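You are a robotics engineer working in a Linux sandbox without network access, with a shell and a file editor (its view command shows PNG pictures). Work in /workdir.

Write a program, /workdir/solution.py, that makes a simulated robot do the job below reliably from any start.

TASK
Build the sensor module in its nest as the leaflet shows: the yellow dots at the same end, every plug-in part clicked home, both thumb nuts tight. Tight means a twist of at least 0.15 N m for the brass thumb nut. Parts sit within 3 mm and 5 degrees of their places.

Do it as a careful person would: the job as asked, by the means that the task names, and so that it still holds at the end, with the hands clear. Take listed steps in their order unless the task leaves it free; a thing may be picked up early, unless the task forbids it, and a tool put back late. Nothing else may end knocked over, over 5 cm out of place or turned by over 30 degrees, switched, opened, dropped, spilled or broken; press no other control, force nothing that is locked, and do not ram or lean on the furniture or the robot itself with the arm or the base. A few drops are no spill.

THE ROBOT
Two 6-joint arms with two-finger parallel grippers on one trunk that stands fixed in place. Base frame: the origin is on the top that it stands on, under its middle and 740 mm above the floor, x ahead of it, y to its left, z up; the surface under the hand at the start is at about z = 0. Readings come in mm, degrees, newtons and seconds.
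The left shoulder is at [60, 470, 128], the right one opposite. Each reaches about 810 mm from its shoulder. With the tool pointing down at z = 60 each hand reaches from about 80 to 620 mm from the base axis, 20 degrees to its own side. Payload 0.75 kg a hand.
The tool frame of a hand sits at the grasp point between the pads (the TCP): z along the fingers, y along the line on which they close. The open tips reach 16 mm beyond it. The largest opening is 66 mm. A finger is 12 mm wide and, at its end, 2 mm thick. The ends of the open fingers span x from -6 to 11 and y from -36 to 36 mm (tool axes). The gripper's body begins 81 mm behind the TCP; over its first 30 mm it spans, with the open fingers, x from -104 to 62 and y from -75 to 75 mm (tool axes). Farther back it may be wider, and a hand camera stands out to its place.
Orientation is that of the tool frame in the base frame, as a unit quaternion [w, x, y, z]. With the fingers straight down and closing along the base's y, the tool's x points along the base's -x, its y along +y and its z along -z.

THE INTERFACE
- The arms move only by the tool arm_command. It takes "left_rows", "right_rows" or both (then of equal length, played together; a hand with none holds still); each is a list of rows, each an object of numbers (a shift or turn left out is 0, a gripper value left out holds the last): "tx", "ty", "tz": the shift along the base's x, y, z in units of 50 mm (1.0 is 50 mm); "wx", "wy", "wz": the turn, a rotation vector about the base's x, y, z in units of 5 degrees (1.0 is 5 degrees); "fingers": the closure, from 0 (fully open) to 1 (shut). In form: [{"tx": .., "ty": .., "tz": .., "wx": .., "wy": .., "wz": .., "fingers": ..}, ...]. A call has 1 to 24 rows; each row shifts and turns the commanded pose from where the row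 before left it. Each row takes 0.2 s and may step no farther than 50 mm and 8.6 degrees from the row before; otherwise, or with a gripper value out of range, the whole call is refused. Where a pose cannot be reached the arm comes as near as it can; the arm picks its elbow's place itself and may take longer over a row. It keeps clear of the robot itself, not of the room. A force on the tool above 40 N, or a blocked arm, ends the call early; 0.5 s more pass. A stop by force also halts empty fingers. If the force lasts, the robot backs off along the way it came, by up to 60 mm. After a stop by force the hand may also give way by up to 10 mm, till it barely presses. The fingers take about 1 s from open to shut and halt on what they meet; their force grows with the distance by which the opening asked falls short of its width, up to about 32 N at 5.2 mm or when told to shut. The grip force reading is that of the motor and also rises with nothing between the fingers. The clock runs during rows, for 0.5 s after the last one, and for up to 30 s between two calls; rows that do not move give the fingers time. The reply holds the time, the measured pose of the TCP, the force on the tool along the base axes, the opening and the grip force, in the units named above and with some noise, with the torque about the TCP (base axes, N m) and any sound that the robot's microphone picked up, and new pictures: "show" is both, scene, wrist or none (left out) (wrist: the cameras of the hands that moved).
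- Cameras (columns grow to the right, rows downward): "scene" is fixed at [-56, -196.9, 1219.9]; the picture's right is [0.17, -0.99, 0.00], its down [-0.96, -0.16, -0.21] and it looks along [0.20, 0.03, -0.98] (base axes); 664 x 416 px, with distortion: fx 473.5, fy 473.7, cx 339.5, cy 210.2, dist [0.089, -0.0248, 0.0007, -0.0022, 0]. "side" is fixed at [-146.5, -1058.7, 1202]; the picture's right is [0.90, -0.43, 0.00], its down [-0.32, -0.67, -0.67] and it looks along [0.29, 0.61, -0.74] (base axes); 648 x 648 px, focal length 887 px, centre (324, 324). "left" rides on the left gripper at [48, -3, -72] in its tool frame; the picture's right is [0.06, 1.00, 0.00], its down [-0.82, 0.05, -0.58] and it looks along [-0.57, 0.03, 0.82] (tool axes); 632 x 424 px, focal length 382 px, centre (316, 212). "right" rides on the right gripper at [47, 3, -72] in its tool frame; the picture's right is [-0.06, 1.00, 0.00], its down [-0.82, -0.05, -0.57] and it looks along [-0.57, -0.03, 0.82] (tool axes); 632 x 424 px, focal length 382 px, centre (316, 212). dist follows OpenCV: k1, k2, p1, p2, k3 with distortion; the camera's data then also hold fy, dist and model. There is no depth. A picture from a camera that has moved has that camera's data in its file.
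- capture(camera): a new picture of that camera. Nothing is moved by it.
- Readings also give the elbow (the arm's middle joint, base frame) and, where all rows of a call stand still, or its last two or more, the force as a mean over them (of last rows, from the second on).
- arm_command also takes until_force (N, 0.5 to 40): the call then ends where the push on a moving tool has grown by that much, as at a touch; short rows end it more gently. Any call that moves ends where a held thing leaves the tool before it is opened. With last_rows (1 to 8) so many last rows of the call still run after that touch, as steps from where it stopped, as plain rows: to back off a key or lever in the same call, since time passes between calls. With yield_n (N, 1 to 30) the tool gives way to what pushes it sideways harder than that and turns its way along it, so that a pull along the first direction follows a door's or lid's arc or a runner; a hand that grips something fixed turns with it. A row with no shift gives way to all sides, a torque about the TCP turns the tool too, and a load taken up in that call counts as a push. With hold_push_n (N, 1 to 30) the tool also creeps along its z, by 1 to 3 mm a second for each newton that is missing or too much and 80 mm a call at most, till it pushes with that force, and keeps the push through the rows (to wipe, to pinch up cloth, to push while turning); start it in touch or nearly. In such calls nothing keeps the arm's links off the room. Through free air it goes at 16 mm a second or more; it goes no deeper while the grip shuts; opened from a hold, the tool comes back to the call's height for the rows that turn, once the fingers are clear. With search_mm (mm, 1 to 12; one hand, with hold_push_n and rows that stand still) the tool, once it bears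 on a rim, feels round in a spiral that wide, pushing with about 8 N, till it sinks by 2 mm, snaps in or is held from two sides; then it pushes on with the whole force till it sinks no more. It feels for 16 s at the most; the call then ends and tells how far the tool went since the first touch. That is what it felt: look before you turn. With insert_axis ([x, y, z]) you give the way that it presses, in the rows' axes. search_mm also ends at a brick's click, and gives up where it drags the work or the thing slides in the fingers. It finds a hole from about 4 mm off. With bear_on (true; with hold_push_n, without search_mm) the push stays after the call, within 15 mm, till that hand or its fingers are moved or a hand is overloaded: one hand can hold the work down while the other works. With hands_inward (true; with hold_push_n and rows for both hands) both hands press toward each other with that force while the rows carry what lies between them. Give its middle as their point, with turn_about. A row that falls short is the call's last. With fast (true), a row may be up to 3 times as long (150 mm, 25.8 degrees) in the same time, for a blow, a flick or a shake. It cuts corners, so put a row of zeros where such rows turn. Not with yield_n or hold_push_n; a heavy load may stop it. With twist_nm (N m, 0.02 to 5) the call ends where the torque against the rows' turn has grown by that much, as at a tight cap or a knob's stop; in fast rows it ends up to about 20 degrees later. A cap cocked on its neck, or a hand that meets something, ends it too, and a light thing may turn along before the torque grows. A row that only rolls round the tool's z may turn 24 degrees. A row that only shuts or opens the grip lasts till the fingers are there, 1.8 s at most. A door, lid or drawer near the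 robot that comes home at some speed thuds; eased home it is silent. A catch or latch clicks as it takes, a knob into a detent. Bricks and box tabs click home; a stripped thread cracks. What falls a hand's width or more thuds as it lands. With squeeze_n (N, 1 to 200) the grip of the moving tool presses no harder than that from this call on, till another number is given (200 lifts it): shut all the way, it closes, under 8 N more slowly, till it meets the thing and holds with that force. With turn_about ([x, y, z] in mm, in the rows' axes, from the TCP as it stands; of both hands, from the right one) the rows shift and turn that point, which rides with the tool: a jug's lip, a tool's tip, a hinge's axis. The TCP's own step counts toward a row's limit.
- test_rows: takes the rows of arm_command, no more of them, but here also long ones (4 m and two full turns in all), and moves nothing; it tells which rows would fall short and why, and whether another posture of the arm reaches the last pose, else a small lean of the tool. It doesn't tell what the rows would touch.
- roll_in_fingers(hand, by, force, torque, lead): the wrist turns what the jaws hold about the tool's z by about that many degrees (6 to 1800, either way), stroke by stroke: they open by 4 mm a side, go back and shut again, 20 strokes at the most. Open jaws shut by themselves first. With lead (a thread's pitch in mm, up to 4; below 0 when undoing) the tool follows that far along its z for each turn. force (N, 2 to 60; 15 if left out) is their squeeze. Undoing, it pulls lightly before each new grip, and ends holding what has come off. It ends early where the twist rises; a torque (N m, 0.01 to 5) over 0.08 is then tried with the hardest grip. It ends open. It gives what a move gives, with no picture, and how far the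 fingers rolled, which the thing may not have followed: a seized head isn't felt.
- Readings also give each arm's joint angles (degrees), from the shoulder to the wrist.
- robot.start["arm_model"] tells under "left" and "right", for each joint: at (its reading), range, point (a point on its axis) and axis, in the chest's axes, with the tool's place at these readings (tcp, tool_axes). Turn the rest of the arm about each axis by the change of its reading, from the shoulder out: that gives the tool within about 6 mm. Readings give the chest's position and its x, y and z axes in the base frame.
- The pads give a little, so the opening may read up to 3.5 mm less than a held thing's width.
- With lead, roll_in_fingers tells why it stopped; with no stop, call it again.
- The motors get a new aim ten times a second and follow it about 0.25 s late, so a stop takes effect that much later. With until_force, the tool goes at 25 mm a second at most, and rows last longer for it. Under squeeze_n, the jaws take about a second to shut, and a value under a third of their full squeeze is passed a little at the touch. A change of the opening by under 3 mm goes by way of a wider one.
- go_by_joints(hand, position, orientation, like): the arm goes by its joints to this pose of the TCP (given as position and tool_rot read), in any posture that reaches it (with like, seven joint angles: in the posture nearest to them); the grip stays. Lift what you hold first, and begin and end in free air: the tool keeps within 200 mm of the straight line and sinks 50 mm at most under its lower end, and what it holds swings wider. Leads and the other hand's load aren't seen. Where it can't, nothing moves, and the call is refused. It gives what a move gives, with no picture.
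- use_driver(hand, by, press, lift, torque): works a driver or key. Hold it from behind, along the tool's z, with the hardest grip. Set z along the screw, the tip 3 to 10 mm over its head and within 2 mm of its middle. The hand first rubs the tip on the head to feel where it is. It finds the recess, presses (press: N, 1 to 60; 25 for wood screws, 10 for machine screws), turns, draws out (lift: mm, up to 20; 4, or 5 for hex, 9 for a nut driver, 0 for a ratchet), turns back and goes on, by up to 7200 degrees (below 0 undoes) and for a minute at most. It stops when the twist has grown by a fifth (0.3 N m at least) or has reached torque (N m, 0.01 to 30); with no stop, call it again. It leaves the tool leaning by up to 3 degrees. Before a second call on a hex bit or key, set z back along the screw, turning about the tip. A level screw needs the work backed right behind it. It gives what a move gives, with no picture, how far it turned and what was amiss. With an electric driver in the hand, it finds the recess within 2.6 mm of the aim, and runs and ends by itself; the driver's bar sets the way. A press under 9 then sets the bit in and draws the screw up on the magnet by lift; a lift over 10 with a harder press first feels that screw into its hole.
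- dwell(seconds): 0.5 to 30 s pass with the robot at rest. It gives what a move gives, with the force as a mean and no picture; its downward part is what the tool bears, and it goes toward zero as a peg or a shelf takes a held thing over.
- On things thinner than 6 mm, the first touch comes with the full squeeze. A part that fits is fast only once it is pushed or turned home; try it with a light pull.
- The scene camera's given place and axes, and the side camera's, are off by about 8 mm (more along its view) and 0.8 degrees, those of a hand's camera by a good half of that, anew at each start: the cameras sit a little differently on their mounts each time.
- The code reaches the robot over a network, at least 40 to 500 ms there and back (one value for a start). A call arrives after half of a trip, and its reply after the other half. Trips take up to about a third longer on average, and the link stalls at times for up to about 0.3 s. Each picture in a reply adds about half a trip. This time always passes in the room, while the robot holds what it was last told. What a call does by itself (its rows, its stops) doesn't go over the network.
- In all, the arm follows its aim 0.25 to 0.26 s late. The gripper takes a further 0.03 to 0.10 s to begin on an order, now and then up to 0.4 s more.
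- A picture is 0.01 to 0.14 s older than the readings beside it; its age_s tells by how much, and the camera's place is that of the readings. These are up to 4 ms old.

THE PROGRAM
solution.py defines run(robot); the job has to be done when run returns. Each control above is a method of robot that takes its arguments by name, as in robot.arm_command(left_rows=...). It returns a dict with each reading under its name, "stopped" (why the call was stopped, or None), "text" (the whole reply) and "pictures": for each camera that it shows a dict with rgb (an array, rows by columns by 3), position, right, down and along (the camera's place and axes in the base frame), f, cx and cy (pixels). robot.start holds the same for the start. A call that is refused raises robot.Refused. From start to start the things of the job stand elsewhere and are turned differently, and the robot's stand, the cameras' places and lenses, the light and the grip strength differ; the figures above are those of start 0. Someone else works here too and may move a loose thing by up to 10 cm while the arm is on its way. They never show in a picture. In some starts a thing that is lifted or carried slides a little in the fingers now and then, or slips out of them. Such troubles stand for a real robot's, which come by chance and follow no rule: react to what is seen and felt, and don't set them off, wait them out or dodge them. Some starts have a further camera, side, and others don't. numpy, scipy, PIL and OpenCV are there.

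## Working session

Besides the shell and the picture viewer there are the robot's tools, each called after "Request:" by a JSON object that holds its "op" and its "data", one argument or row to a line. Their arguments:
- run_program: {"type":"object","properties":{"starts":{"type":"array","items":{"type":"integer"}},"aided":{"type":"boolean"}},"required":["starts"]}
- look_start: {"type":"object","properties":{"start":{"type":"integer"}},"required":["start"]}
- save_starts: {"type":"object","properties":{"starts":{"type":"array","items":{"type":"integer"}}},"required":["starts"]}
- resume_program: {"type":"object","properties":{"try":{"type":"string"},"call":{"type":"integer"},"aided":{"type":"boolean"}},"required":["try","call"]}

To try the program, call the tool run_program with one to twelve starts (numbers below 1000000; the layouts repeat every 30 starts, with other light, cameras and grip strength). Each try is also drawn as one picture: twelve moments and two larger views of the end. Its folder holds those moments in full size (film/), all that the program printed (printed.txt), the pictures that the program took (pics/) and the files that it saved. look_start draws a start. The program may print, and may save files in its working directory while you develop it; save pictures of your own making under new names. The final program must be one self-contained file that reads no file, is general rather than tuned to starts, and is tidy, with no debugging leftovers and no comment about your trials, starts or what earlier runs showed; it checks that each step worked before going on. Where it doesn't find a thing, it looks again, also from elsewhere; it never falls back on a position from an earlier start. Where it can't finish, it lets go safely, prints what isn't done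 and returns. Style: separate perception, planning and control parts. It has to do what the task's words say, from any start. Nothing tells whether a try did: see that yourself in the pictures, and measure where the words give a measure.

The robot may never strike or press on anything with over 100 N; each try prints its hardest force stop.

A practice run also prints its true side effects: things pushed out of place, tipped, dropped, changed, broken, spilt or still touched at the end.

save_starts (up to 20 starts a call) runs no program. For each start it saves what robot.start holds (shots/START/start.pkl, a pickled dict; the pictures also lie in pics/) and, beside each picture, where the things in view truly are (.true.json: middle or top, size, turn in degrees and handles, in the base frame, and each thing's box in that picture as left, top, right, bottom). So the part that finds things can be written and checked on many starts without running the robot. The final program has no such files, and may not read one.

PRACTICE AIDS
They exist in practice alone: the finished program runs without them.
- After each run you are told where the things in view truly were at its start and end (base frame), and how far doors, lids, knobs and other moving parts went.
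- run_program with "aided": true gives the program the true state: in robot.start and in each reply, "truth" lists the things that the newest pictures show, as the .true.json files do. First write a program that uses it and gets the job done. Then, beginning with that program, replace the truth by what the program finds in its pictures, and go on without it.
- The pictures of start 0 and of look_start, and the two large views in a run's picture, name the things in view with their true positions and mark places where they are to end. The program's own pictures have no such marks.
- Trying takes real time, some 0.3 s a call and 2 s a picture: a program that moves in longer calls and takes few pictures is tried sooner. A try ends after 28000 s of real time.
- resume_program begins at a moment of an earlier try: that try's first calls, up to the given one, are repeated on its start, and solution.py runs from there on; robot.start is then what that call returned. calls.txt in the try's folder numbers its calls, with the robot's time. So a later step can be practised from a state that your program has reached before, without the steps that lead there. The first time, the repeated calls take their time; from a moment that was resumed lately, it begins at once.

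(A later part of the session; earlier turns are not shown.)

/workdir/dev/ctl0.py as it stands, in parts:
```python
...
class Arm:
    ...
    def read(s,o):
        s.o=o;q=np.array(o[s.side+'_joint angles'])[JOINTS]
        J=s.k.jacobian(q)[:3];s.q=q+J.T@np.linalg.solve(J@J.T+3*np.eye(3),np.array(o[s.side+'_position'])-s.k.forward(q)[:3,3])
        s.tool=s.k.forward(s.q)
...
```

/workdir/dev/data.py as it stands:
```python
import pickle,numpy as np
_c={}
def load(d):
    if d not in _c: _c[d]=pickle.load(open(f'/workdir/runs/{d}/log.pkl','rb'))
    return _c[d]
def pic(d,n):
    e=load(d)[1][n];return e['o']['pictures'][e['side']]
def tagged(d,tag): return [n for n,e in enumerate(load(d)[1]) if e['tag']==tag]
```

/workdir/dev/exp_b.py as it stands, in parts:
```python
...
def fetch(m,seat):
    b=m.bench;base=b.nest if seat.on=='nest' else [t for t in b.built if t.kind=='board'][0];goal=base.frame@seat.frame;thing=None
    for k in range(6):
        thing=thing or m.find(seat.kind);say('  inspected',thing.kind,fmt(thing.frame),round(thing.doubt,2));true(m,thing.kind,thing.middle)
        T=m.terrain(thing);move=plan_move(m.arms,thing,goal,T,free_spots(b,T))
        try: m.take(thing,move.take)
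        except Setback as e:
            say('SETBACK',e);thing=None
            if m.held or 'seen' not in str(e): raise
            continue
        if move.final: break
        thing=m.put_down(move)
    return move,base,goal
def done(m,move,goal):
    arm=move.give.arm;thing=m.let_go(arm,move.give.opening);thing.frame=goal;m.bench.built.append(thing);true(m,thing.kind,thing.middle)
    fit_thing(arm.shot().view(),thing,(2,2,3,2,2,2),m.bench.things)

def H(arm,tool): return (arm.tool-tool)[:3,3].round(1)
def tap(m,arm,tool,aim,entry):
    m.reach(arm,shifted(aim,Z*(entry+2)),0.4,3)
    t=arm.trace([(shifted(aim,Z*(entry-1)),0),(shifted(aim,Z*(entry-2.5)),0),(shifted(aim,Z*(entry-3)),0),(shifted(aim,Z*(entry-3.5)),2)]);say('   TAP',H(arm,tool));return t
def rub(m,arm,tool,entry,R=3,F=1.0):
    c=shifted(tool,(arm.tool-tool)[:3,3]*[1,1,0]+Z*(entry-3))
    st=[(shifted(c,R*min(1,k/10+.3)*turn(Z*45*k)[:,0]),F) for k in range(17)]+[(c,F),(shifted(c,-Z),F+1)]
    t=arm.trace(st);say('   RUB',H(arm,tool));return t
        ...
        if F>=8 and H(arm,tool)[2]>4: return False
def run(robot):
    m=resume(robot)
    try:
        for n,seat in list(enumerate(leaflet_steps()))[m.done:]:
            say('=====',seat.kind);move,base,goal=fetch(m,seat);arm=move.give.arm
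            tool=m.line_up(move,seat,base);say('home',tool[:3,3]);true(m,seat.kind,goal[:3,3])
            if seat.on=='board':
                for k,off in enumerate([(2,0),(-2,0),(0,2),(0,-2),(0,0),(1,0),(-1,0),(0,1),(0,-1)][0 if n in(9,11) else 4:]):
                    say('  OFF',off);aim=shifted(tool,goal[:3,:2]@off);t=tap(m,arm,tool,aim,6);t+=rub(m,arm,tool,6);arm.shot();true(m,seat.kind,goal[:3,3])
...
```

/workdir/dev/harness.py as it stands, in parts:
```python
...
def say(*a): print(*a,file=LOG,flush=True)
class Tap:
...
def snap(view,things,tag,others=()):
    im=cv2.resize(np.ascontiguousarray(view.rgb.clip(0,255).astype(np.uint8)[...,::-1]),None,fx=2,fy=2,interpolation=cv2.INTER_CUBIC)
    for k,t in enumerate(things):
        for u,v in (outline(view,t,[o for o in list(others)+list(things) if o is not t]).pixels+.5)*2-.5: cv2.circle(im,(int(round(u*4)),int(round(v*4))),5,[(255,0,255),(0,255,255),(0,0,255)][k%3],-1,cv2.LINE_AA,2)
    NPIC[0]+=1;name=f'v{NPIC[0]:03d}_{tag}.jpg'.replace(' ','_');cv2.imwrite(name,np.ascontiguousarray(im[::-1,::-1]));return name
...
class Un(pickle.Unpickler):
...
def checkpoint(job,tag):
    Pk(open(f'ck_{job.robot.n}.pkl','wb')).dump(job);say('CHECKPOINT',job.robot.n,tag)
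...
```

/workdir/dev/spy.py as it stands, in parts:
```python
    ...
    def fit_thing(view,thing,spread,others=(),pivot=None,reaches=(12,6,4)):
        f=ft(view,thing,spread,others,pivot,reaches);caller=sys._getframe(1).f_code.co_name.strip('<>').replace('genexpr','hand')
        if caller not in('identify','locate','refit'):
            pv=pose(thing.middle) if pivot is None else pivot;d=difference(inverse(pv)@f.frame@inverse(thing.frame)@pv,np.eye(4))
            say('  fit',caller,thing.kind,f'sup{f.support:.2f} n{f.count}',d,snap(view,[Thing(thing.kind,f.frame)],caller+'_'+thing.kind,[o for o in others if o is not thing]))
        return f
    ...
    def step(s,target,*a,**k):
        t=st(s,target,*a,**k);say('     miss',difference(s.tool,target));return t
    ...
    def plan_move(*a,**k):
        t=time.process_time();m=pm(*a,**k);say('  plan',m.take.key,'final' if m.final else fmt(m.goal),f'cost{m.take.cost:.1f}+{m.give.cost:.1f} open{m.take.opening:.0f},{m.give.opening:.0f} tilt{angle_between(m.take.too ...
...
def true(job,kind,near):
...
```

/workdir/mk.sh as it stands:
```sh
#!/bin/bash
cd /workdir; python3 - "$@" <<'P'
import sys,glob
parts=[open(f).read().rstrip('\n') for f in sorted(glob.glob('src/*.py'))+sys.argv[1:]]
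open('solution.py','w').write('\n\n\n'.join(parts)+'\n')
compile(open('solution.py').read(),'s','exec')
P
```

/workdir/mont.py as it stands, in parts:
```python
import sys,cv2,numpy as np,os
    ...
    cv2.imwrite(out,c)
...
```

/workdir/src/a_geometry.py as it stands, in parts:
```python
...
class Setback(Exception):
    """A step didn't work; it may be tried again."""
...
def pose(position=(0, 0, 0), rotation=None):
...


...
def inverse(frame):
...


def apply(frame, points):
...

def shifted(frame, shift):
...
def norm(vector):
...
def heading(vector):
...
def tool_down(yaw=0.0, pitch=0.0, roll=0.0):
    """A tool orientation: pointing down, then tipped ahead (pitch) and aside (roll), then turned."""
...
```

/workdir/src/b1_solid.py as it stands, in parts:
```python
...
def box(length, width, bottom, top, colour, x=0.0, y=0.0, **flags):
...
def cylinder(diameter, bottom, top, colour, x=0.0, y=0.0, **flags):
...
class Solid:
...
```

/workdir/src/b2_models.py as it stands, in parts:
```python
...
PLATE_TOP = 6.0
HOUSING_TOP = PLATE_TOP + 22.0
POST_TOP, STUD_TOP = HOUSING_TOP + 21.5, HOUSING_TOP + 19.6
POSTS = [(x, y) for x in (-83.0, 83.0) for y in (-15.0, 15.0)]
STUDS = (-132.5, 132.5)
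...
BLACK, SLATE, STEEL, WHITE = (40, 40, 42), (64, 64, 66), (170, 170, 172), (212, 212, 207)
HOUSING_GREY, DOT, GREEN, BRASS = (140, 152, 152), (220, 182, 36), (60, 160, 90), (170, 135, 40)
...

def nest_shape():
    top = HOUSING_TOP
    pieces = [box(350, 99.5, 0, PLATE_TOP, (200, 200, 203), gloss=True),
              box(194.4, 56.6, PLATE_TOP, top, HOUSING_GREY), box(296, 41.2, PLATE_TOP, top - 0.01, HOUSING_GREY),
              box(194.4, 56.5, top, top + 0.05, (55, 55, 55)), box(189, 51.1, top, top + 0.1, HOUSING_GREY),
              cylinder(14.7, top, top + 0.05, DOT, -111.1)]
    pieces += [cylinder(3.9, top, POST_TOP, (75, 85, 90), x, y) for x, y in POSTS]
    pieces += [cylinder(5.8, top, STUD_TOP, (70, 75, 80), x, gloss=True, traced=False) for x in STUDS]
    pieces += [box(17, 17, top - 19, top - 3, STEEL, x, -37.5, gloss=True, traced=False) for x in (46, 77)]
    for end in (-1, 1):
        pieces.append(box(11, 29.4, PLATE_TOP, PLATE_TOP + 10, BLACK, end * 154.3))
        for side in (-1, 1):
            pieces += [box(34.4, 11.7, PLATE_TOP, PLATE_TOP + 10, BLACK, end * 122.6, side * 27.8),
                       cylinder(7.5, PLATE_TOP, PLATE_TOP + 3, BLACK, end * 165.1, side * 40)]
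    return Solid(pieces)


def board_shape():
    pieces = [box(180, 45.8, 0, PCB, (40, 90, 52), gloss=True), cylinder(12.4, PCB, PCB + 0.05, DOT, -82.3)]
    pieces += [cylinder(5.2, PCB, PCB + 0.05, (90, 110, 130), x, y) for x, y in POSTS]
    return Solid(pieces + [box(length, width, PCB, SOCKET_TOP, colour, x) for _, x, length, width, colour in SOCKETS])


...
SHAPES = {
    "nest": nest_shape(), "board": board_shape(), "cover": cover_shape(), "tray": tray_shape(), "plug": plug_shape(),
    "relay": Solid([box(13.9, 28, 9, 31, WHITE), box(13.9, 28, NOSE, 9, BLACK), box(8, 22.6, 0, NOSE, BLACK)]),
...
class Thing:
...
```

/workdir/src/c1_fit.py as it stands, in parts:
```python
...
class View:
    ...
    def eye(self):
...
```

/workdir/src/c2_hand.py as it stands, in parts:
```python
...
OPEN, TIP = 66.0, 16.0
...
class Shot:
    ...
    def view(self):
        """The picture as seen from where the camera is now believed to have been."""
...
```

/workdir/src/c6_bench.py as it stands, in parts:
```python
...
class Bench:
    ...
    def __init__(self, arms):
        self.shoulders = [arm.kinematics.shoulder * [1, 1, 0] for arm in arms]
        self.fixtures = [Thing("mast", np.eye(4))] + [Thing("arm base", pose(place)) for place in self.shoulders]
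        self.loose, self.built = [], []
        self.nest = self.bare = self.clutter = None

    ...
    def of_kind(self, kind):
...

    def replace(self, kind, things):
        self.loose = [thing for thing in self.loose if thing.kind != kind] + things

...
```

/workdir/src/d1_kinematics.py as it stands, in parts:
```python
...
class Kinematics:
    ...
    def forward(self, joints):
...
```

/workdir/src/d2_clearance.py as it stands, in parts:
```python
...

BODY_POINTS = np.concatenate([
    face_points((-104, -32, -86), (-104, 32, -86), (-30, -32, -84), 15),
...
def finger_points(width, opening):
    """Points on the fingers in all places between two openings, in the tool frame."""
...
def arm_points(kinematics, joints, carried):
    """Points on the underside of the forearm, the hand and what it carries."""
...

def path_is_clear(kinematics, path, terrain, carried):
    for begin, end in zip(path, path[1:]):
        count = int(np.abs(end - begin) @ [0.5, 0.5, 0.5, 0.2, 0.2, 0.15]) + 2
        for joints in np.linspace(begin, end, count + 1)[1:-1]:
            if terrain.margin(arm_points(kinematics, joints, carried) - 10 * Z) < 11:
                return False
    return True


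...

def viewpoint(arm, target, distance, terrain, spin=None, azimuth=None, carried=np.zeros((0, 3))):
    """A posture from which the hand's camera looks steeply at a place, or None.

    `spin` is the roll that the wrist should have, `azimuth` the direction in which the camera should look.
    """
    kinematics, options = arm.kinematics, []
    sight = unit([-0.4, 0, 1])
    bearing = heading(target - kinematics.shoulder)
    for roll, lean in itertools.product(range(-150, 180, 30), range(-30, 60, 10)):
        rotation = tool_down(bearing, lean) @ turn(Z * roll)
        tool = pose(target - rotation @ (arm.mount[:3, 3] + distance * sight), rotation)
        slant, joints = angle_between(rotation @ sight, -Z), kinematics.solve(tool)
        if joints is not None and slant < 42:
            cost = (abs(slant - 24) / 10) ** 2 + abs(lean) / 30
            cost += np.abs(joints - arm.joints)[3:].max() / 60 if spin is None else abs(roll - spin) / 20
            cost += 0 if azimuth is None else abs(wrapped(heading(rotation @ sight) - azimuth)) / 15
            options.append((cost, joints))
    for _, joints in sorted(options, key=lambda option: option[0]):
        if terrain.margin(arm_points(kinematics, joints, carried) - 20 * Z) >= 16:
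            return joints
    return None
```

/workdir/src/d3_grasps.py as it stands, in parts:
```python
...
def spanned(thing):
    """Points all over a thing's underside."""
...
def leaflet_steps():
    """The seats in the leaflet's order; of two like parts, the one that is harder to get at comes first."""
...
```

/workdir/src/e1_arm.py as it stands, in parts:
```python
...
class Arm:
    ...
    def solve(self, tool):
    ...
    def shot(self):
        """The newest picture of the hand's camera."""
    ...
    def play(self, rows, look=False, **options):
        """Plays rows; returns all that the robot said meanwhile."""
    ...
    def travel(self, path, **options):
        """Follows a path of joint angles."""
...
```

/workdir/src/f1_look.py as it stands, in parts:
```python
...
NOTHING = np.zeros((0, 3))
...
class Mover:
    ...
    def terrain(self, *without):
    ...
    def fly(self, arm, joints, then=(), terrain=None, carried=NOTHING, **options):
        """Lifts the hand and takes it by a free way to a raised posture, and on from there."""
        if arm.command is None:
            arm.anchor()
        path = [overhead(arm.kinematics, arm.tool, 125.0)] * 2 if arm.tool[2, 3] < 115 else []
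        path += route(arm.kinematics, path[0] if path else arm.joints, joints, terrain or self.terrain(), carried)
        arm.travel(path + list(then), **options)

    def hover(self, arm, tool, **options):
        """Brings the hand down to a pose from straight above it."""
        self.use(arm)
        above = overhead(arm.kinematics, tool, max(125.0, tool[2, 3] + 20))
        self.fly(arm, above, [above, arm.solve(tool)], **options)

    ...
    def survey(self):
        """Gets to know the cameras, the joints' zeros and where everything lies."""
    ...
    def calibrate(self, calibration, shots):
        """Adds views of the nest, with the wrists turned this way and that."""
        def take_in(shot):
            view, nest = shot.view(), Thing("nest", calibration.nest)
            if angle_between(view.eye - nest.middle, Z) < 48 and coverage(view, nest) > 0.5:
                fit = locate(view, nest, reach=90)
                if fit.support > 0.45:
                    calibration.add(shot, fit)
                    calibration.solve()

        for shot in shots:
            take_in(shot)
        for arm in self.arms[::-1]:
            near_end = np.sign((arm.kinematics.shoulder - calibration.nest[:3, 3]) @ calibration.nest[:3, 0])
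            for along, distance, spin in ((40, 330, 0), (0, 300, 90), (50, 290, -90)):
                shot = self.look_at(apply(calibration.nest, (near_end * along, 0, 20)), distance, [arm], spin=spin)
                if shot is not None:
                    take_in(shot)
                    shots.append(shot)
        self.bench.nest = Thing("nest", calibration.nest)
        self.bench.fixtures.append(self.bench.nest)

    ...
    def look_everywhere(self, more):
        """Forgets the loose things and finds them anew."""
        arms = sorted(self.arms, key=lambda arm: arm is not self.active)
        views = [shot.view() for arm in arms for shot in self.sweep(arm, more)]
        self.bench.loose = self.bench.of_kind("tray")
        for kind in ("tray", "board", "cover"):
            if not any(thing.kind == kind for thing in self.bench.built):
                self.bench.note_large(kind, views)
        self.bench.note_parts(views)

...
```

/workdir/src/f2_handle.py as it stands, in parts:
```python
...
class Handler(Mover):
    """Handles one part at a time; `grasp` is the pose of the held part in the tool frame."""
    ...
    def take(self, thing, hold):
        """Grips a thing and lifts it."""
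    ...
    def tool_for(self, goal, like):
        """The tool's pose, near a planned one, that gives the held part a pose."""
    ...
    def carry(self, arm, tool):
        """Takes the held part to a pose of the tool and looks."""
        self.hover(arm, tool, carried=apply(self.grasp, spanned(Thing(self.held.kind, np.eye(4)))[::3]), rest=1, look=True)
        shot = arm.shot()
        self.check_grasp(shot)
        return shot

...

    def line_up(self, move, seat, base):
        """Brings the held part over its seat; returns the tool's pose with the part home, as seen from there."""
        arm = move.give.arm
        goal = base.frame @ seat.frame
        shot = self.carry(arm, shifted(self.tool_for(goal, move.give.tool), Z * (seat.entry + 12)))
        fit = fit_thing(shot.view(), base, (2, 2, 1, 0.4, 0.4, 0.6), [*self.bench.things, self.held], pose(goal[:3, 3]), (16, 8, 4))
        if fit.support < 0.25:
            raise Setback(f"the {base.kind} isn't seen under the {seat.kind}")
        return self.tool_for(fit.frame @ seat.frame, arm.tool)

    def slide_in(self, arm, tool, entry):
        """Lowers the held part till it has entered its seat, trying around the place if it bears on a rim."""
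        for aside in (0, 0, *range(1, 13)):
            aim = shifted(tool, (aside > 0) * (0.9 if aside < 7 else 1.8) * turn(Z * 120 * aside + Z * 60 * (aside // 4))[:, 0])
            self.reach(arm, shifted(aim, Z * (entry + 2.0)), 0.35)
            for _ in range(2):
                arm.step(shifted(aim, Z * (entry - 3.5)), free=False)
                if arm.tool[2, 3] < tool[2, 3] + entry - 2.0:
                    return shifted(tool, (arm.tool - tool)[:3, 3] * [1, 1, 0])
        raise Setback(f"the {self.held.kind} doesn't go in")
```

```bash
cd /workdir
python3 - <<'P'
def sub(f,a,b,n=1):
    s=open(f).read();assert s.count(a)>=1,(f,a);open(f,'w').write(s.replace(a,b) if n==0 else s.replace(a,b,n))
f='src/b2_models.py'
s=open(f).read();i=s.index('def nest_shape');j=s.index('def board_shape')
s=s[:i]+'''def plate_shape():
    pieces = [box(350, 99.5, 0, PLATE_TOP, (200, 200, 203), gloss=True)]
    for end in (-1, 1):
        pieces.append(box(11, 29.4, PLATE_TOP, PLATE_TOP + 10, BLACK, end * 154.3))
        for side in (-1, 1):
            pieces += [box(34.4, 11.7, PLATE_TOP, PLATE_TOP + 10, BLACK, end * 122.6, side * 27.8),
                       cylinder(7.5, PLATE_TOP, PLATE_TOP + 3, BLACK, end * 165.1, side * 40)]
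    return Solid(pieces)


def housing_shape():
    top = HOUSING_TOP
    pieces = [box(194.4, 56.6, PLATE_TOP, top, HOUSING_GREY), box(296, 41.2, PLATE_TOP, top - 0.01, HOUSING_GREY),
              box(194.4, 56.5, top, top + 0.05, (55, 55, 55)), box(189, 51.1, top, top + 0.1, HOUSING_GREY),
              cylinder(14.7, top, top + 0.05, DOT, -111.1)]
    pieces += [cylinder(3.9, top, POST_TOP, (75, 85, 90), x, y) for x, y in POSTS]
    pieces += [cylinder(5.8, top, STUD_TOP, (70, 75, 80), x, gloss=True) for x in STUDS]
    pieces += [box(17, 17, top - 19, top - 3, STEEL, x, -37.5, gloss=True, traced=False) for x in (46, 77)]
    return Solid(pieces)


'''+s[j:]
s=s.replace('''    "nest": nest_shape(), "board"''','''    "plate": plate_shape(), "housing": housing_shape(), "nest": Solid(plate_shape().pieces + housing_shape().pieces),
    "board"''')
open(f,'w').write(s)
sub('src/f1_look.py','''        self.bench.nest = Thing("nest", calibration.nest)
        self.bench.fixtures.append(self.bench.nest)''','''        self.bench.fixtures.append(Thing("plate", calibration.nest))
        self.bench.built.append(Thing("housing", calibration.nest))''')
sub('src/c6_bench.py','self.nest = self.bare','self.bare')
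sub('src/c6_bench.py','''    def replace(self''','''    def built_in(self, kind):
        return next((thing for thing in self.built if thing.kind == kind), None)

    def replace(self''')
sub('src/f1_look.py','if not any(thing.kind == kind for thing in self.bench.built):','if self.bench.built_in(kind) is None:')
sub('src/d3_grasps.py','"nest"','"housing"',0)
f='src/d2_clearance.py'
s=open(f).read();i=s.index('def path_is_clear');j=s.index('def viewpoint')
s=s[:i]+'''def leeway(kinematics, joints, terrain, carried):
    """The margin that the arm and its load have in a posture."""
    load = apply(kinematics.forward(joints), carried) - kinematics.shoulder
    if (np.hypot(load[:, 0], load[:, 1]) < 105).any():
        return -1
    return terrain.margin(arm_points(kinematics, joints, carried) - 10 * Z)


def drawn_back(kinematics, joints, radius, height):
    """A posture with the same waist and roll, but with the hand upright, high and no farther out than `radius`."""
    reach = np.clip(norm((kinematics.forward(joints)[:3, 3] - kinematics.shoulder)[:2]), min(radius, 300), radius)
    posture = kinematics.solve(pose(kinematics.shoulder * [1, 1, 0] + [reach, 0, height], tool_down()))
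    posture[[0, 5]] = joints[[0, 5]]
    return posture


def route(kinematics, begin, end, terrain, carried):
    """A path of joint angles between two raised postures that keeps clear of everything."""
    @functools.lru_cache(maxsize=None)
    def margin(first, last):
        count = int(np.abs(np.subtract(last, first)) @ [0.5, 0.5, 0.5, 0.2, 0.2, 0.2]) + 2
        return min(leeway(kinematics, joints, terrain, carried) for joints in np.linspace(first, last, count + 1)[1:])

    def paths():
        yield [end]
        for radius, height in ((480, 180), (380, 200), (300, 230), (220, 280)):
            first, last = (drawn_back(kinematics, joints, radius, height) for joints in (begin, end))
            yield from ([last, end], [first, end], [first, last, end])
            for roll in (begin[5], end[5], -90.0, 90.0):
                yield [first, np.r_[first[:5], roll], np.r_[last[:5], roll], last, end]

    most = min(leeway(kinematics, joints, terrain, carried) for joints in (begin, end))
    for needed in (min(most, 11), min(most, 2)):
        for path in paths():
            if all(margin(tuple(a), tuple(b)) >= max(needed, 0) for a, b in zip([begin, *path], path)):
                return path
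    raise Setback("there is no free way for the hand")


def overhead(kinematics, tool, carried, least=0.0):
    """A posture above a pose: so high that the fingers and their load pass over the module, if that can be reached."""
    lowest = apply(tool, np.vstack([finger_points(OPEN, OPEN), carried]))[:, 2].min()
    for lift in np.linspace(max(PASSING_HEIGHT - lowest, least), 0, 12):
        joints = kinematics.solve(shifted(tool, Z * lift), reserve=0.3 * (lift > 0))
        if joints is not None:
            return joints
    raise Setback(f"{tool[:3, 3].round()} is out of reach")


'''+s[j:]
s=s.replace('BODY_POINTS = np','PASSING_HEIGHT = 105.0\nBODY_POINTS = np',1)
open(f,'w').write(s)
f='src/f1_look.py'
sub(f,'''        path = [overhead(arm.kinematics, arm.tool, 125.0)] * 2 if arm.tool[2, 3] < 115 else []
        path += route(arm.kinematics, path[0] if path else arm.joints, joints, terrain or self.terrain(), carried)
        arm.travel(path + list(then), **options)''','''        raised = overhead(arm.kinematics, arm.tool, carried)
        path = [raised] * 2 if arm.kinematics.forward(raised)[2, 3] > arm.tool[2, 3] + 3 else []
        path += route(arm.kinematics, raised, joints, terrain or self.terrain(), carried)
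        arm.travel(path + list(then), **options)''')
sub(f,'''    def hover(self, arm, tool, **options):''','''    def hover(self, arm, tool, carried=NOTHING, **options):''')
sub(f,'''        above = overhead(arm.kinematics, tool, max(125.0, tool[2, 3] + 20))
        self.fly(arm, above, [above, arm.solve(tool)], **options)''','''        above = overhead(arm.kinematics, tool, carried, 15.0)
        self.fly(arm, above, [above, arm.solve(tool)], carried=carried, **options)''')
sub('src/f2_handle.py','spanned(Thing(self.held.kind, np.eye(4)))[::3]','spanned(Thing(self.held.kind, np.eye(4)))')
s=open('dev/exp_b.py').read()
s=s.replace("base=b.nest if seat.on=='nest' else [t for t in b.built if t.kind=='board'][0]","base=b.built_in(seat.on)")
s=s[:s.index('def run(')]+'''
def stroke(arm,n,ang=72):
    ax=arm.kinematics.forward(arm.command)[:3,2];r=lambda a:dict(zip(('wx','wy','wz'),(ax*a/5).tolist()));k=int(np.ceil(ang/23.9))
    rows=[{'fingers':1.0}]+[r(ang/k)]*k+[{'tx':0.0},{'fingers':1-30/66}]+[r(-ang/k)]*k+[{'tx':0.0}]
    arm.play(rows*n,look=True)
def run(robot):
    S=int(os.getcwd().split('start')[-1])
    m=Handler(Tap(robot));m.survey()
    try:
        for n,seat in list(enumerate(leaflet_steps()))[13:15]:
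            say('=====',seat.kind);move,base,goal=fetch(m,seat);arm=move.give.arm
            tool=m.line_up(move,seat,base);say('home',tool[:3,3],'yaw',heading(tool[:3,0]),'q',arm.joints);true(m,seat.kind,goal[:3,3]);true(m,'base',goal[:3,3])
            if seat.kind=='cover':
                for off in [(0,0),(1,0),(-1,0),(0,1),(0,-1)]:
                    aim=shifted(tool,goal[:3,:2]@off);tap(m,arm,tool,aim,seat.entry);arm.shot();true(m,seat.kind,goal[:3,3])
                    if H(arm,tool)[2]>seat.entry-2.5: rub(m,arm,tool,seat.entry);arm.shot();true(m,seat.kind,goal[:3,3])
                    for z in (10,4,-2): arm.step(shifted(tool,H(arm,tool)*[1,1,0]+Z*max(z,H(arm,tool)[2]-9)),free=False)
                    if H(arm,tool)[2]<3: break
                    arm.step(shifted(arm.tool,Z*6),free=False)
                done(m,move,goal);checkpoint(m,'cover')
            else:
                tap(m,arm,tool,tool,seat.entry);arm.shot();true(m,seat.kind,goal[:3,3])
                for k in range(3): arm.step(shifted(arm.tool,-Z*5),free=False);say('   DOWN',H(arm,tool))
                snap(arm.shot().view(),[],'nut');true(m,seat.kind,goal[:3,3]);checkpoint(m,'x')
                if S in(4,9):
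                    for k in range(5): stroke(arm,2);say('   STROKE',H(arm,tool));true(m,seat.kind,goal[:3,3])
                for k in range(3):
                    o=m.robot.roll_in_fingers(hand=arm.side,by=(90,360,1080)[k],force=15,torque=0.25,lead=1.0);arm.take(o);say('   ROLL',H(arm,tool),arm.joints,{a:b for a,b in o.items() if not a.startswith(('left','right','chest','text','pict','truth'))})
                    snap(arm.shot().view(),[],'roll');true(m,seat.kind,goal[:3,3])
    except Exception as e: say(traceback.format_exc());print(repr(e))
'''
open('dev/exp_b.py','w').write(s)
P
./mk.sh dev/harness.py dev/spy.py dev/exp_b.py; cat dev/sw.py; python3 truth.py | grep -A1 -E "start (1|4|6|8|9|10|13)\b" | grep -o -E "start [0-9]+|brasnut\([^)]*\)|cleaver\([^)]*\)" | tr '\n' ' '
```

```text
from lib import *
SW=[f'012_start{i}' for i in (0,1,2,3,4,6,8,9,10,11)]
class Fake:
    def __init__(s,st): s.start=st
def sweep(d):
    st,log=pickle.load(open(f'/workdir/runs/{d}/log.pkl','rb'));arms={s:Arm(Fake(st),s) for s in ('left','right')};shots={'sweep':[],'nest':[]};T=list(st['truth'])
    for e in log:
        s=e['side'];shots[e['tag']].append(Shot(arms[s],e['o']['pictures'][s],e['q'],e['o'][s+'_width']))
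        T+=[t for t in e['o']['truth'] if not any(o['name']==t['name'] and o['centre']==t['centre'] for o in T)]
    return arms,shots,T
KIND={'circuit board':'board','clear cover':'cover','spacer':'spacer','terminal plug':'plug','blade fuse':'fuse','relay':'relay','brass thumb nut':'nut','red sensor card':'red card','blue sensor card':'blue card','yellow sensor card':'yellow card'}
def calibrated(d):
    arms,shots,T=sweep(d);c,nest=pickle.load(open('/workdir/dev/sw.pkl','rb'))[d]
    for k,a in arms.items(): a.gain,a.mount,a.offsets=c[k]
    return arms,shots,T,nest
def ortho(views,h=0,cell=2.,lo=(-150,-750),hi=(750,800)):
    xs,ys=np.arange(hi[0],lo[0],-cell),np.arange(hi[1],lo[1],-cell);P=np.stack([*np.meshgrid(xs,ys,indexing='ij'),np.full((len(xs),len(ys)),h)],-1)
    im=np.zeros(P.shape,np.float32);best=np.zeros(P.shape[:2])
    for v in views:
        px=v.project(P);w=v.sees(px)*(v.depth(P)>20)*-unit(P-v.eye)[...,2];m=w>best;im[m]=v.colours(px)[m];best[m]=w[m]
    return im.clip(0,255).astype(np.uint8)[...,::-1].copy()
start 1 brasnut(462,82,8 y147 t0) brasnut(368,-69,8 y111 t0) start 4 brasnut(409,363,16 y61 t0) brasnut(331,326,16 y-68 t0) start 6 brasnut(353,439,16 y157 t0) brasnut(387,317,16 y81 t0) start 8 brasnut(270,501,8 y-119 t0) brasnut(472,255,8 y8 t0) start 9 brasnut(502,313,8 y-148 t0) brasnut(415,156,8 y87 t0) start 10 brasnut(524,216,8 y-144 t0) brasnut(438,63,8 y-44 t0) start 13 brasnut(440,586,8 y-36 t0) brasnut(535,420,8 y-94 t0) 
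```

```bash
cd /workdir && cat > /tmp/t.py <<'P'
import sys;sys.path.insert(0,'/workdir/dev')
from lib import *
import os;os.chdir('/tmp')
exec(open('/workdir/dev/harness.py').read())
m=Un(open('/workdir/runs/018_start4/'+sorted([f for f in os.listdir('/workdir/runs/018_start4') if f.startswith('ck')])[-1],'rb')).load()
b=m.bench;c=b.of_kind('cover')[0];goal=b.nest.frame@pose(Z*HOUSING_TOP);T=m.terrain(c);mv=plan_move(m.arms,c,goal,T,[]);a=mv.take.arm
car=apply(inverse(mv.take.tool)@c.frame,spanned(Thing('cover',np.eye(4))));print(len(car))
t=time.time();p=route(a.kinematics,overhead(a.kinematics,mv.take.tool,car),overhead(a.kinematics,shifted(mv.give.tool,Z*32),car,15),T,car);print(np.array(p),time.time()-t)
P
python3 /tmp/t.py
```

```text
447
[[ 11.42   4.11  90.33   0.    85.56  11.76]
 [ 11.42   4.11  90.33   0.    85.56  90.  ]
 [ 67.24   4.11  90.33   0.    85.56  90.  ]
 [ 67.24   4.11  90.33   0.    85.56 155.63]
 [ 67.24  43.49  36.79  -4.17 108.87 155.63]] 0.45559215545654297
```

Request:
{"op": "run_program", "data": {
  "starts": [4,9,1,10],
  "aided": true
}}

```text
start 4: the program ran to its end; ended at 99 s after 39 calls; force stops 0; side effects: slim cover is still touched; picture: runs/019_start4/film.png
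truly, at the start (base frame, mm): circuit board middle [44.0, -223.0, 7.0], turned 26.0 degrees; clear cover middle [473.0, -395.0, 28.0], turned 0.0 degrees; spacer middle [334.0, -41.0, 7.0], turned -155.0 degrees; spacer middle [292.0, 520.0, 7.0], turned 117.0 degrees; spacer middle [182.0, -21.0, 7.0], turned -134.0 degrees; spacer middle [110.0, 50.0, 7.0], turned 40.0 degrees; terminal plug middle [131.0, 330.0, 12.0], turned 131.0 degrees; blade fuse middle [355.0, 390.0, 13.0], turned 108.0 degrees; blade fuse middle [394.0, 132.0, 5.0], turned 42.0 degrees; relay middle [515.0, 471.0, 16.0], turned 93.0 degrees; red sensor card middle [240.0, 255.0, 25.0], turned -90.0 degrees; blue sensor card middle [300.0, 405.0, 25.0], turned -90.0 degrees; yellow sensor card middle [240.0, 355.0, 25.0], turned -90.0 degrees; terminal plug middle [161.0, 237.0, 12.0], turned -7.0 degrees; brass thumb nut middle [409.0, 363.0, 16.0], turned 61.0 degrees; brass thumb nut middle [331.0, 326.0, 16.0], turned -68.0 degrees
truly, at the end (base frame, mm): circuit board middle [44.0, -223.0, 7.0], turned 26.0 degrees; clear cover middle [268.0, 1.0, 85.0], turned -90.0 degrees; spacer middle [334.0, -41.0, 7.0], turned -155.0 degrees; spacer middle [292.0, 520.0, 7.0], turned 117.0 degrees; spacer middle [182.0, -21.0, 7.0], turned -134.0 degrees; spacer middle [110.0, 50.0, 7.0], turned 40.0 degrees; terminal plug middle [131.0, 330.0, 12.0], turned 131.0 degrees; blade fuse middle [355.0, 390.0, 13.0], turned 108.0 degrees; blade fuse middle [394.0, 132.0, 5.0], turned 42.0 degrees; relay middle [515.0, 471.0, 16.0], turned 93.0 degrees; red sensor card middle [240.0, 255.0, 25.0], turned -90.0 degrees; blue sensor card middle [300.0, 405.0, 25.0], turned -90.0 degrees;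 yellow sensor card middle [240.0, 355.0, 25.0], turned -90.0 degrees; terminal plug middle [161.0, 237.0, 12.0], turned -7.0 degrees; brass thumb nut middle [409.0, 363.0, 16.0], turned 61.0 degrees; brass thumb nut middle [331.0, 326.0, 16.0], turned -68.0 degrees
Setback("the housing isn't seen under the cover")

start 9: the program ran to its end; ended at 97 s after 39 calls; force stops 0; side effects: slim cover is still touched; slim cover does not stay where it was left; picture: runs/019_start9/film.png
truly, at the start (base frame, mm): circuit board middle [108.0, -274.0, 5.0], turned -111.0 degrees; clear cover middle [380.0, -162.0, 28.0], turned 88.0 degrees; spacer middle [248.0, 477.0, 7.0], turned -2.0 degrees; spacer middle [440.0, 287.0, 7.0], turned -132.0 degrees; spacer middle [439.0, -28.0, 7.0], turned 42.0 degrees; spacer middle [369.0, 76.0, 7.0], turned 153.0 degrees; terminal plug middle [292.0, 360.0, 21.0], turned -88.0 degrees; blade fuse middle [524.0, 368.0, 5.0], turned 164.0 degrees; blade fuse middle [139.0, 125.0, 5.0], turned -116.0 degrees; relay middle [396.0, 420.0, 24.0], turned 56.0 degrees; red sensor card middle [236.0, 258.0, 25.0], turned -88.0 degrees; blue sensor card middle [290.0, 410.0, 25.0], turned -88.0 degrees; yellow sensor card middle [232.0, 358.0, 25.0], turned -88.0 degrees; terminal plug middle [409.0, 196.0, 12.0], turned 63.0 degrees; brass thumb nut middle [502.0, 313.0, 8.0], turned -148.0 degrees; brass thumb nut middle [415.0, 156.0, 8.0], turned 87.0 degrees
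truly, at the end (base frame, mm): circuit board middle [108.0, -274.0, 5.0], turned -111.0 degrees; clear cover middle [269.0, 2.0, 87.0], turned -90.0 degrees; spacer middle [248.0, 477.0, 7.0], turned -2.0 degrees; spacer middle [440.0, 287.0, 7.0], turned -132.0 degrees; spacer middle [439.0, -28.0, 7.0], turned 42.0 degrees; spacer middle [369.0, 76.0, 7.0], turned 153.0 degrees; terminal plug middle [292.0, 360.0, 21.0], turned -88.0 degrees; blade fuse middle [524.0, 368.0, 5.0], turned 164.0 degrees; blade fuse middle [139.0, 125.0, 5.0], turned -116.0 degrees; relay middle [396.0, 420.0, 24.0], turned 56.0 degrees; red sensor card middle [236.0, 258.0, 25.0], turned -88.0 degrees; blue sensor card middle [290.0, 410.0, 25.0], turned -88.0 degrees; yellow sensor card middle [232.0, 358.0, 25.0], turned -88.0 degrees; terminal plug middle [409.0, 196.0, 12.0], turned 63.0 degrees; brass thumb nut middle [502.0, 313.0, 8.0], turned -148.0 degrees; brass thumb nut middle [415.0, 156.0, 8.0], turned 87.0 degrees
Setback("the housing isn't seen under the cover")

start 1: the program ran to its end; ended at 99 s after 38 calls; force stops 0; side effects: slim cover is still touched; picture: runs/019_start1/film.png
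truly, at the start (base frame, mm): circuit board middle [22.0, -265.0, 5.0], turned -149.0 degrees; clear cover middle [330.0, -477.0, 28.0], turned -88.0 degrees; spacer middle [533.0, 148.0, 7.0], turned 42.0 degrees; spacer middle [368.0, -157.0, 7.0], turned 98.0 degrees; spacer middle [72.0, 197.0, 7.0], turned -34.0 degrees; spacer middle [302.0, -200.0, 7.0], turned -21.0 degrees; terminal plug middle [332.0, 172.0, 20.0], turned 94.0 degrees; blade fuse middle [222.0, 344.0, 5.0], turned 78.0 degrees; blade fuse middle [359.0, 14.0, 5.0], turned 161.0 degrees; relay middle [335.0, 277.0, 24.0], turned -129.0 degrees; red sensor card middle [190.0, 105.0, 25.0], turned -90.0 degrees; blue sensor card middle [250.0, 255.0, 25.0], turned -90.0 degrees; yellow sensor card middle [190.0, 205.0, 25.0], turned -90.0 degrees; terminal plug middle [346.0, 138.0, 20.0], turned 50.0 degrees; brass thumb nut middle [462.0, 82.0, 8.0], turned 147.0 degrees; brass thumb nut middle [368.0, -69.0, 8.0], turned 111.0 degrees
truly, at the end (base frame, mm): circuit board middle [22.0, -265.0, 5.0], turned -149.0 degrees; clear cover middle [218.0, -150.0, 84.0], turned -90.0 degrees; spacer middle [533.0, 148.0, 7.0], turned 42.0 degrees; spacer middle [368.0, -157.0, 7.0], turned 98.0 degrees; spacer middle [72.0, 197.0, 7.0], turned -34.0 degrees; spacer middle [302.0, -200.0, 7.0], turned -21.0 degrees; terminal plug middle [332.0, 172.0, 20.0], turned 94.0 degrees; blade fuse middle [222.0, 344.0, 5.0], turned 78.0 degrees; blade fuse middle [359.0, 14.0, 5.0], turned 161.0 degrees; relay middle [335.0, 277.0, 24.0], turned -129.0 degrees; red sensor card middle [190.0, 105.0, 25.0], turned -90.0 degrees; blue sensor card middle [250.0, 255.0, 25.0], turned -90.0 degrees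; yellow sensor card middle [190.0, 205.0, 25.0], turned -90.0 degrees; terminal plug middle [346.0, 138.0, 20.0], turned 50.0 degrees; brass thumb nut middle [462.0, 82.0, 8.0], turned 147.0 degrees; brass thumb nut middle [368.0, -69.0, 8.0], turned 111.0 degrees
Setback("the housing isn't seen under the cover")

start 10: the program ran to its end; ended at 111 s after 39 calls; force stops 0; side effects: slim cover is still touched; picture: runs/019_start10/film.png
truly, at the start (base frame, mm): circuit board middle [72.0, -217.0, 5.0], turned -86.0 degrees; clear cover middle [399.0, -423.0, 28.0], turned 103.0 degrees; spacer middle [440.0, 113.0, 7.0], turned -26.0 degrees; spacer middle [174.0, -39.0, 7.0], turned 167.0 degrees; spacer middle [447.0, -22.0, 7.0], turned -104.0 degrees; spacer middle [351.0, 85.0, 7.0], turned -178.0 degrees; terminal plug middle [320.0, 240.0, 20.0], turned 2.0 degrees; blade fuse middle [484.0, 357.0, 5.0], turned 155.0 degrees; blade fuse middle [369.0, -179.0, 5.0], turned -112.0 degrees; relay middle [98.0, 22.0, 16.0], turned 117.0 degrees; red sensor card middle [240.0, 155.0, 25.0], turned -90.0 degrees; blue sensor card middle [300.0, 305.0, 25.0], turned -90.0 degrees; yellow sensor card middle [240.0, 255.0, 25.0], turned -90.0 degrees; terminal plug middle [383.0, 180.0, 20.0], turned 35.0 degrees; brass thumb nut middle [524.0, 216.0, 8.0], turned -144.0 degrees; brass thumb nut middle [438.0, 63.0, 8.0], turned -44.0 degrees
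truly, at the end (base frame, mm): circuit board middle [72.0, -217.0, 5.0], turned -86.0 degrees; clear cover middle [269.0, -98.0, 88.0], turned -90.0 degrees; spacer middle [440.0, 113.0, 7.0], turned -26.0 degrees; spacer middle [174.0, -39.0, 7.0], turned 167.0 degrees; spacer middle [447.0, -22.0, 7.0], turned -104.0 degrees; spacer middle [351.0, 85.0, 7.0], turned -178.0 degrees; terminal plug middle [320.0, 240.0, 20.0], turned 2.0 degrees; blade fuse middle [484.0, 357.0, 5.0], turned 155.0 degrees; blade fuse middle [369.0, -179.0, 5.0], turned -112.0 degrees; relay middle [98.0, 22.0, 16.0], turned 117.0 degrees; red sensor card middle [240.0, 155.0, 25.0], turned -90.0 degrees; blue sensor card middle [300.0, 305.0, 25.0], turned -90.0 degrees; yellow sensor card middle [240.0, 255.0, 25.0], turned -90.0 degrees; terminal plug middle [383.0, 180.0, 20.0], turned 35.0 degrees; brass thumb nut middle [524.0, 216.0, 8.0], turned -144.0 degrees; brass thumb nut middle [438.0, 63.0, 8.0], turned -44.0 degrees
Setback("the housing isn't seen under the cover")
```

```bash
cd /workdir; for s in 4 9 1 10; do echo "#### $s"; grep -E "=====|OFF|TRUE|TAP|RUB|PRESS|DOWN|ROLL|STROKE|home|fit |plan|heard|roll|SETB|Error|Setback" runs/019_start$s/log.txt | grep -v "fit hand" | sed 's/  */ /g' | cut -c1-300; done
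```

```text
#### 4
===== cover
 TRUE [473.0, -395.0, 28.0] tilt 0 yaw 0.0 [0.0, 55.0]
 plan ('right', 0, np.int64(-10)) final cost0.2+0.2 open66,66 tilt10,10 cpu0.0
 refit cover sup0.59 n363 [ 1.97 -0.13 -0.69] [ 478.9 -392.6 -2.2] tilt0.6 yaw-0.0 v001_refit_cover.jpg
 fit line_up housing sup0.00 n0 [-0. -0. 0. 0. 0. 0.] v006_line_up_housing.jpg
 tool=m.line_up(move,seat,base);say('home',tool[:3,3],'yaw',heading(tool[:3,0]),'q',arm.joints);true(m,seat.kind,goal[:3,3]);true(m,'base',goal[:3,3])
 raise Setback(f"the {base.kind} isn't seen under the {seat.kind}")
<run_path>.Setback: the housing isn't seen under the cover
#### 9
===== cover
 TRUE [380.0, -162.0, 28.0] tilt 0 yaw 88.0 [0.0, 55.0]
 plan ('right', 0, np.int64(0)) final cost0.0+0.0 open66,66 tilt1,0 cpu0.0
 refit cover sup0.52 n351 [ 1.03 -0.35 -0.94] [ 386.1 -163.5 -0. ] tilt0.3 yaw87.5 v001_refit_cover.jpg
 fit line_up housing sup0.00 n0 [ 0. 0. -0. 0. 0. 0.] v006_line_up_housing.jpg
 tool=m.line_up(move,seat,base);say('home',tool[:3,3],'yaw',heading(tool[:3,0]),'q',arm.joints);true(m,seat.kind,goal[:3,3]);true(m,'base',goal[:3,3])
 raise Setback(f"the {base.kind} isn't seen under the {seat.kind}")
<run_path>.Setback: the housing isn't seen under the cover
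#### 1
===== cover
 TRUE [330.0, -477.0, 28.0] tilt 0 yaw -88.0 [0.0, 55.0]
 plan ('right', 0, np.int64(0)) final cost0.0+0.0 open66,66 tilt1,0 cpu0.0
 refit cover sup0.41 n339 [ 1.53 -2.06 -0.74] [ 325.3 -479.3 -1.4] tilt0.9 yaw91.6 v001_refit_cover.jpg
 fit line_up housing sup0.00 n0 [-0. 0. 0. 0. 0. 0.] v006_line_up_housing.jpg
 tool=m.line_up(move,seat,base);say('home',tool[:3,3],'yaw',heading(tool[:3,0]),'q',arm.joints);true(m,seat.kind,goal[:3,3]);true(m,'base',goal[:3,3])
 raise Setback(f"the {base.kind} isn't seen under the {seat.kind}")
<run_path>.Setback: the housing isn't seen under the cover
#### 10
===== cover
 TRUE [399.0, -423.0, 28.0] tilt 0 yaw 103.0 [0.0, 55.0]
 plan ('right', 0, np.int64(0)) final cost0.0+0.0 open66,66 tilt1,0 cpu0.0
 refit cover sup0.51 n343 [ 0.54 -0.11 -1.09] [ 400. -422.4 -1.8] tilt0.4 yaw102.7 v001_refit_cover.jpg
 fit line_up housing sup0.00 n0 [0. 0. 0. 0. 0. 0.] v006_line_up_housing.jpg
 tool=m.line_up(move,seat,base);say('home',tool[:3,3],'yaw',heading(tool[:3,0]),'q',arm.joints);true(m,seat.kind,goal[:3,3]);true(m,'base',goal[:3,3])
 raise Setback(f"the {base.kind} isn't seen under the {seat.kind}")
<run_path>.Setback: the housing isn't seen under the cover
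```

```bash
cd /workdir && python3 mont.py /tmp/m.png 2 0.62 runs/019_start4/v001* runs/019_start4/v004* runs/019_start9/v002* runs/019_start9/v004*; grep "fit hand" runs/019_start*/log.txt | cut -c1-130
```

```text
runs/019_start1/log.txt:  fit hand cover sup0.36 n348 [-0.79  0.07 -0.27 -0.03 -0.52 -0.02] v002_hand_cover.jpg
runs/019_start1/log.txt:  fit hand cover sup0.36 n351 [-1.81  0.02 -0.17  0.37 -0.27  0.05] v003_hand_cover.jpg
runs/019_start1/log.txt:  fit hand cover sup0.24 n428 [ 0.06 -0.45  2.13 -0.52  1.23 -0.34] v004_hand_cover.jpg
runs/019_start1/log.txt:  fit hand cover sup0.36 n413 [-0.54 -0.13  4.02  0.77  0.07  0.24] v005_hand_cover.jpg
runs/019_start10/log.txt:  fit hand cover sup0.46 n356 [-1.14  0.    0.09 -0.15 -0.25  0.13] v002_hand_cover.jpg
runs/019_start10/log.txt:  fit hand cover sup0.48 n356 [-1.91  0.03  0.12 -0.64 -0.12  0.12] v003_hand_cover.jpg
runs/019_start10/log.txt:  fit hand cover sup0.49 n369 [-0.77 -0.02  0.09  0.05  0.32  0.13] v004_hand_cover.jpg
runs/019_start10/log.txt:  fit hand cover sup0.50 n376 [-1.65 -0.06  0.16  0.67  0.49  0.17] v005_hand_cover.jpg
runs/019_start4/log.txt:  fit hand cover sup0.50 n529 [-0.51 -0.02  0.43 -0.01 -0.34 -0.01] v002_hand_cover.jpg
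runs/019_start4/log.txt:  fit hand cover sup0.50 n534 [-1.28 -0.03  0.61  0.05 -0.24 -0.  ] v003_hand_cover.jpg
runs/019_start4/log.txt:  fit hand cover sup0.52 n529 [ 0.18 -0.03  0.1   0.05  0.08  0.04] v004_hand_cover.jpg
runs/019_start4/log.txt:  fit hand cover sup0.52 n529 [ 0.18 -0.03  0.1   0.1   0.07  0.03] v005_hand_cover.jpg
runs/019_start9/log.txt:  fit hand cover sup0.45 n341 [-1.34  0.06 -0.45 -0.15 -0.28 -0.03] v002_hand_cover.jpg
runs/019_start9/log.txt:  fit hand cover sup0.47 n336 [-2.07 -0.21  0.14 -1.03 -0.8  -0.33] v003_hand_cover.jpg
runs/019_start9/log.txt:  fit hand cover sup0.47 n342 [-0.49 -0.06  0.14 -0.02  0.11  0.05] v004_hand_cover.jpg
runs/019_start9/log.txt:  fit hand cover sup0.48 n343 [-1.32 -0.08  0.17  0.23  0.2   0.08] v005_hand_cover.jpg
```

View /tmp/m.png

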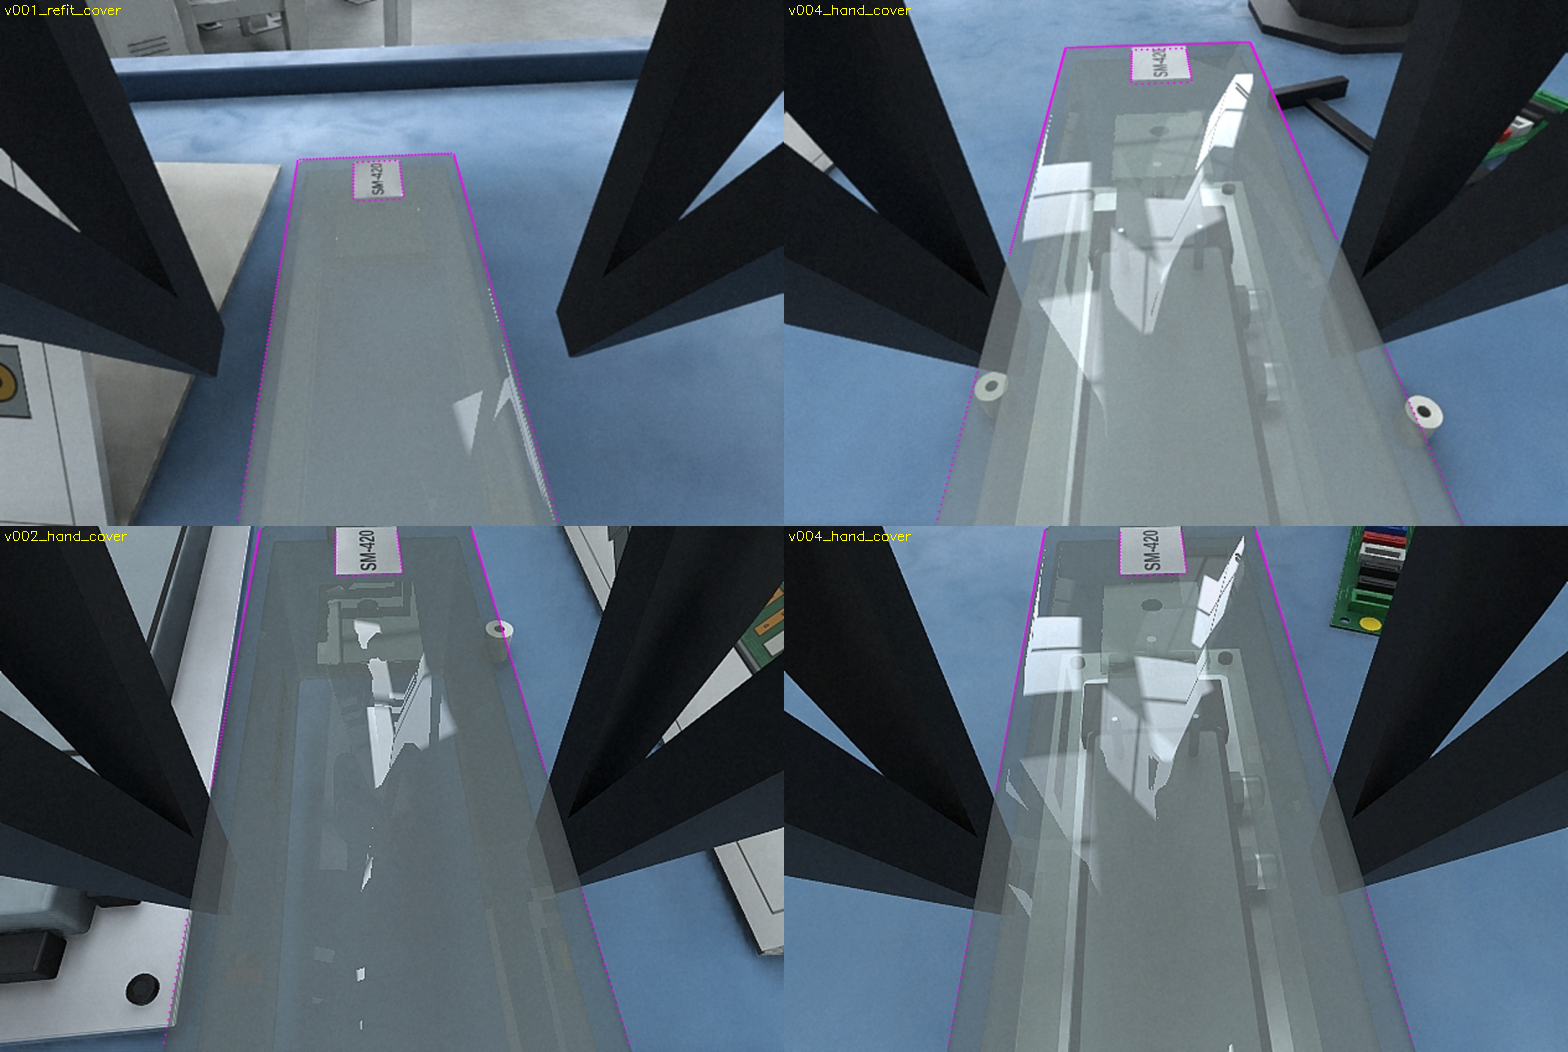

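```bash
cd /workdir && python3 - <<'P'
def sub(f,a,b,n=1):
    s=open(f).read();assert s.count(a)>=1,(f,a);open(f,'w').write(s.replace(a,b) if n==0 else s.replace(a,b,n))
f='src/f2_handle.py'
s=open(f).read();i=s.index('    def line_up');j=s.index('    def slide_in')
s=s[:i]+'''    def sight(self, shot, base, seat):
        """The pose of a seat as it shows in a picture."""
        others = [*self.bench.things, *[self.held] * (self.held is not None)]
        pivot = pose((base.frame @ seat.frame)[:3, 3])
        fit = fit_thing(shot.view(), base, (2, 2, 1, 0.4, 0.4, 0.6), others, pivot, (16, 8, 4))
        if fit.support < 0.25:
            raise Setback(f"the place of the {seat.kind} isn't seen")
        return fit.frame @ seat.frame

    def line_up(self, move, seat, base):
        """Brings the held part over its seat; returns the tool's pose with the part home, as seen from there."""
        arm = move.give.arm
        shot = self.carry(arm, shifted(self.tool_for(move.goal, move.give.tool), Z * (seat.entry + 12)))
        return self.tool_for(move.goal if seat.kind == "cover" else self.sight(shot, base, seat), arm.tool)

'''+s[j:]
open(f,'w').write(s)
sub('dev/exp_b.py',"        try: m.take(","""        if seat.kind=='cover' and move.final:
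            m.hover(move.give.arm,shifted(move.give.tool,Z*80),opening=OPEN,rest=1,look=True);move.goal=m.sight(move.give.arm.shot(),base,seat)
        try: m.take(""")
P
./mk.sh dev/harness.py dev/spy.py dev/exp_b.py
```

```text
(no output)
```

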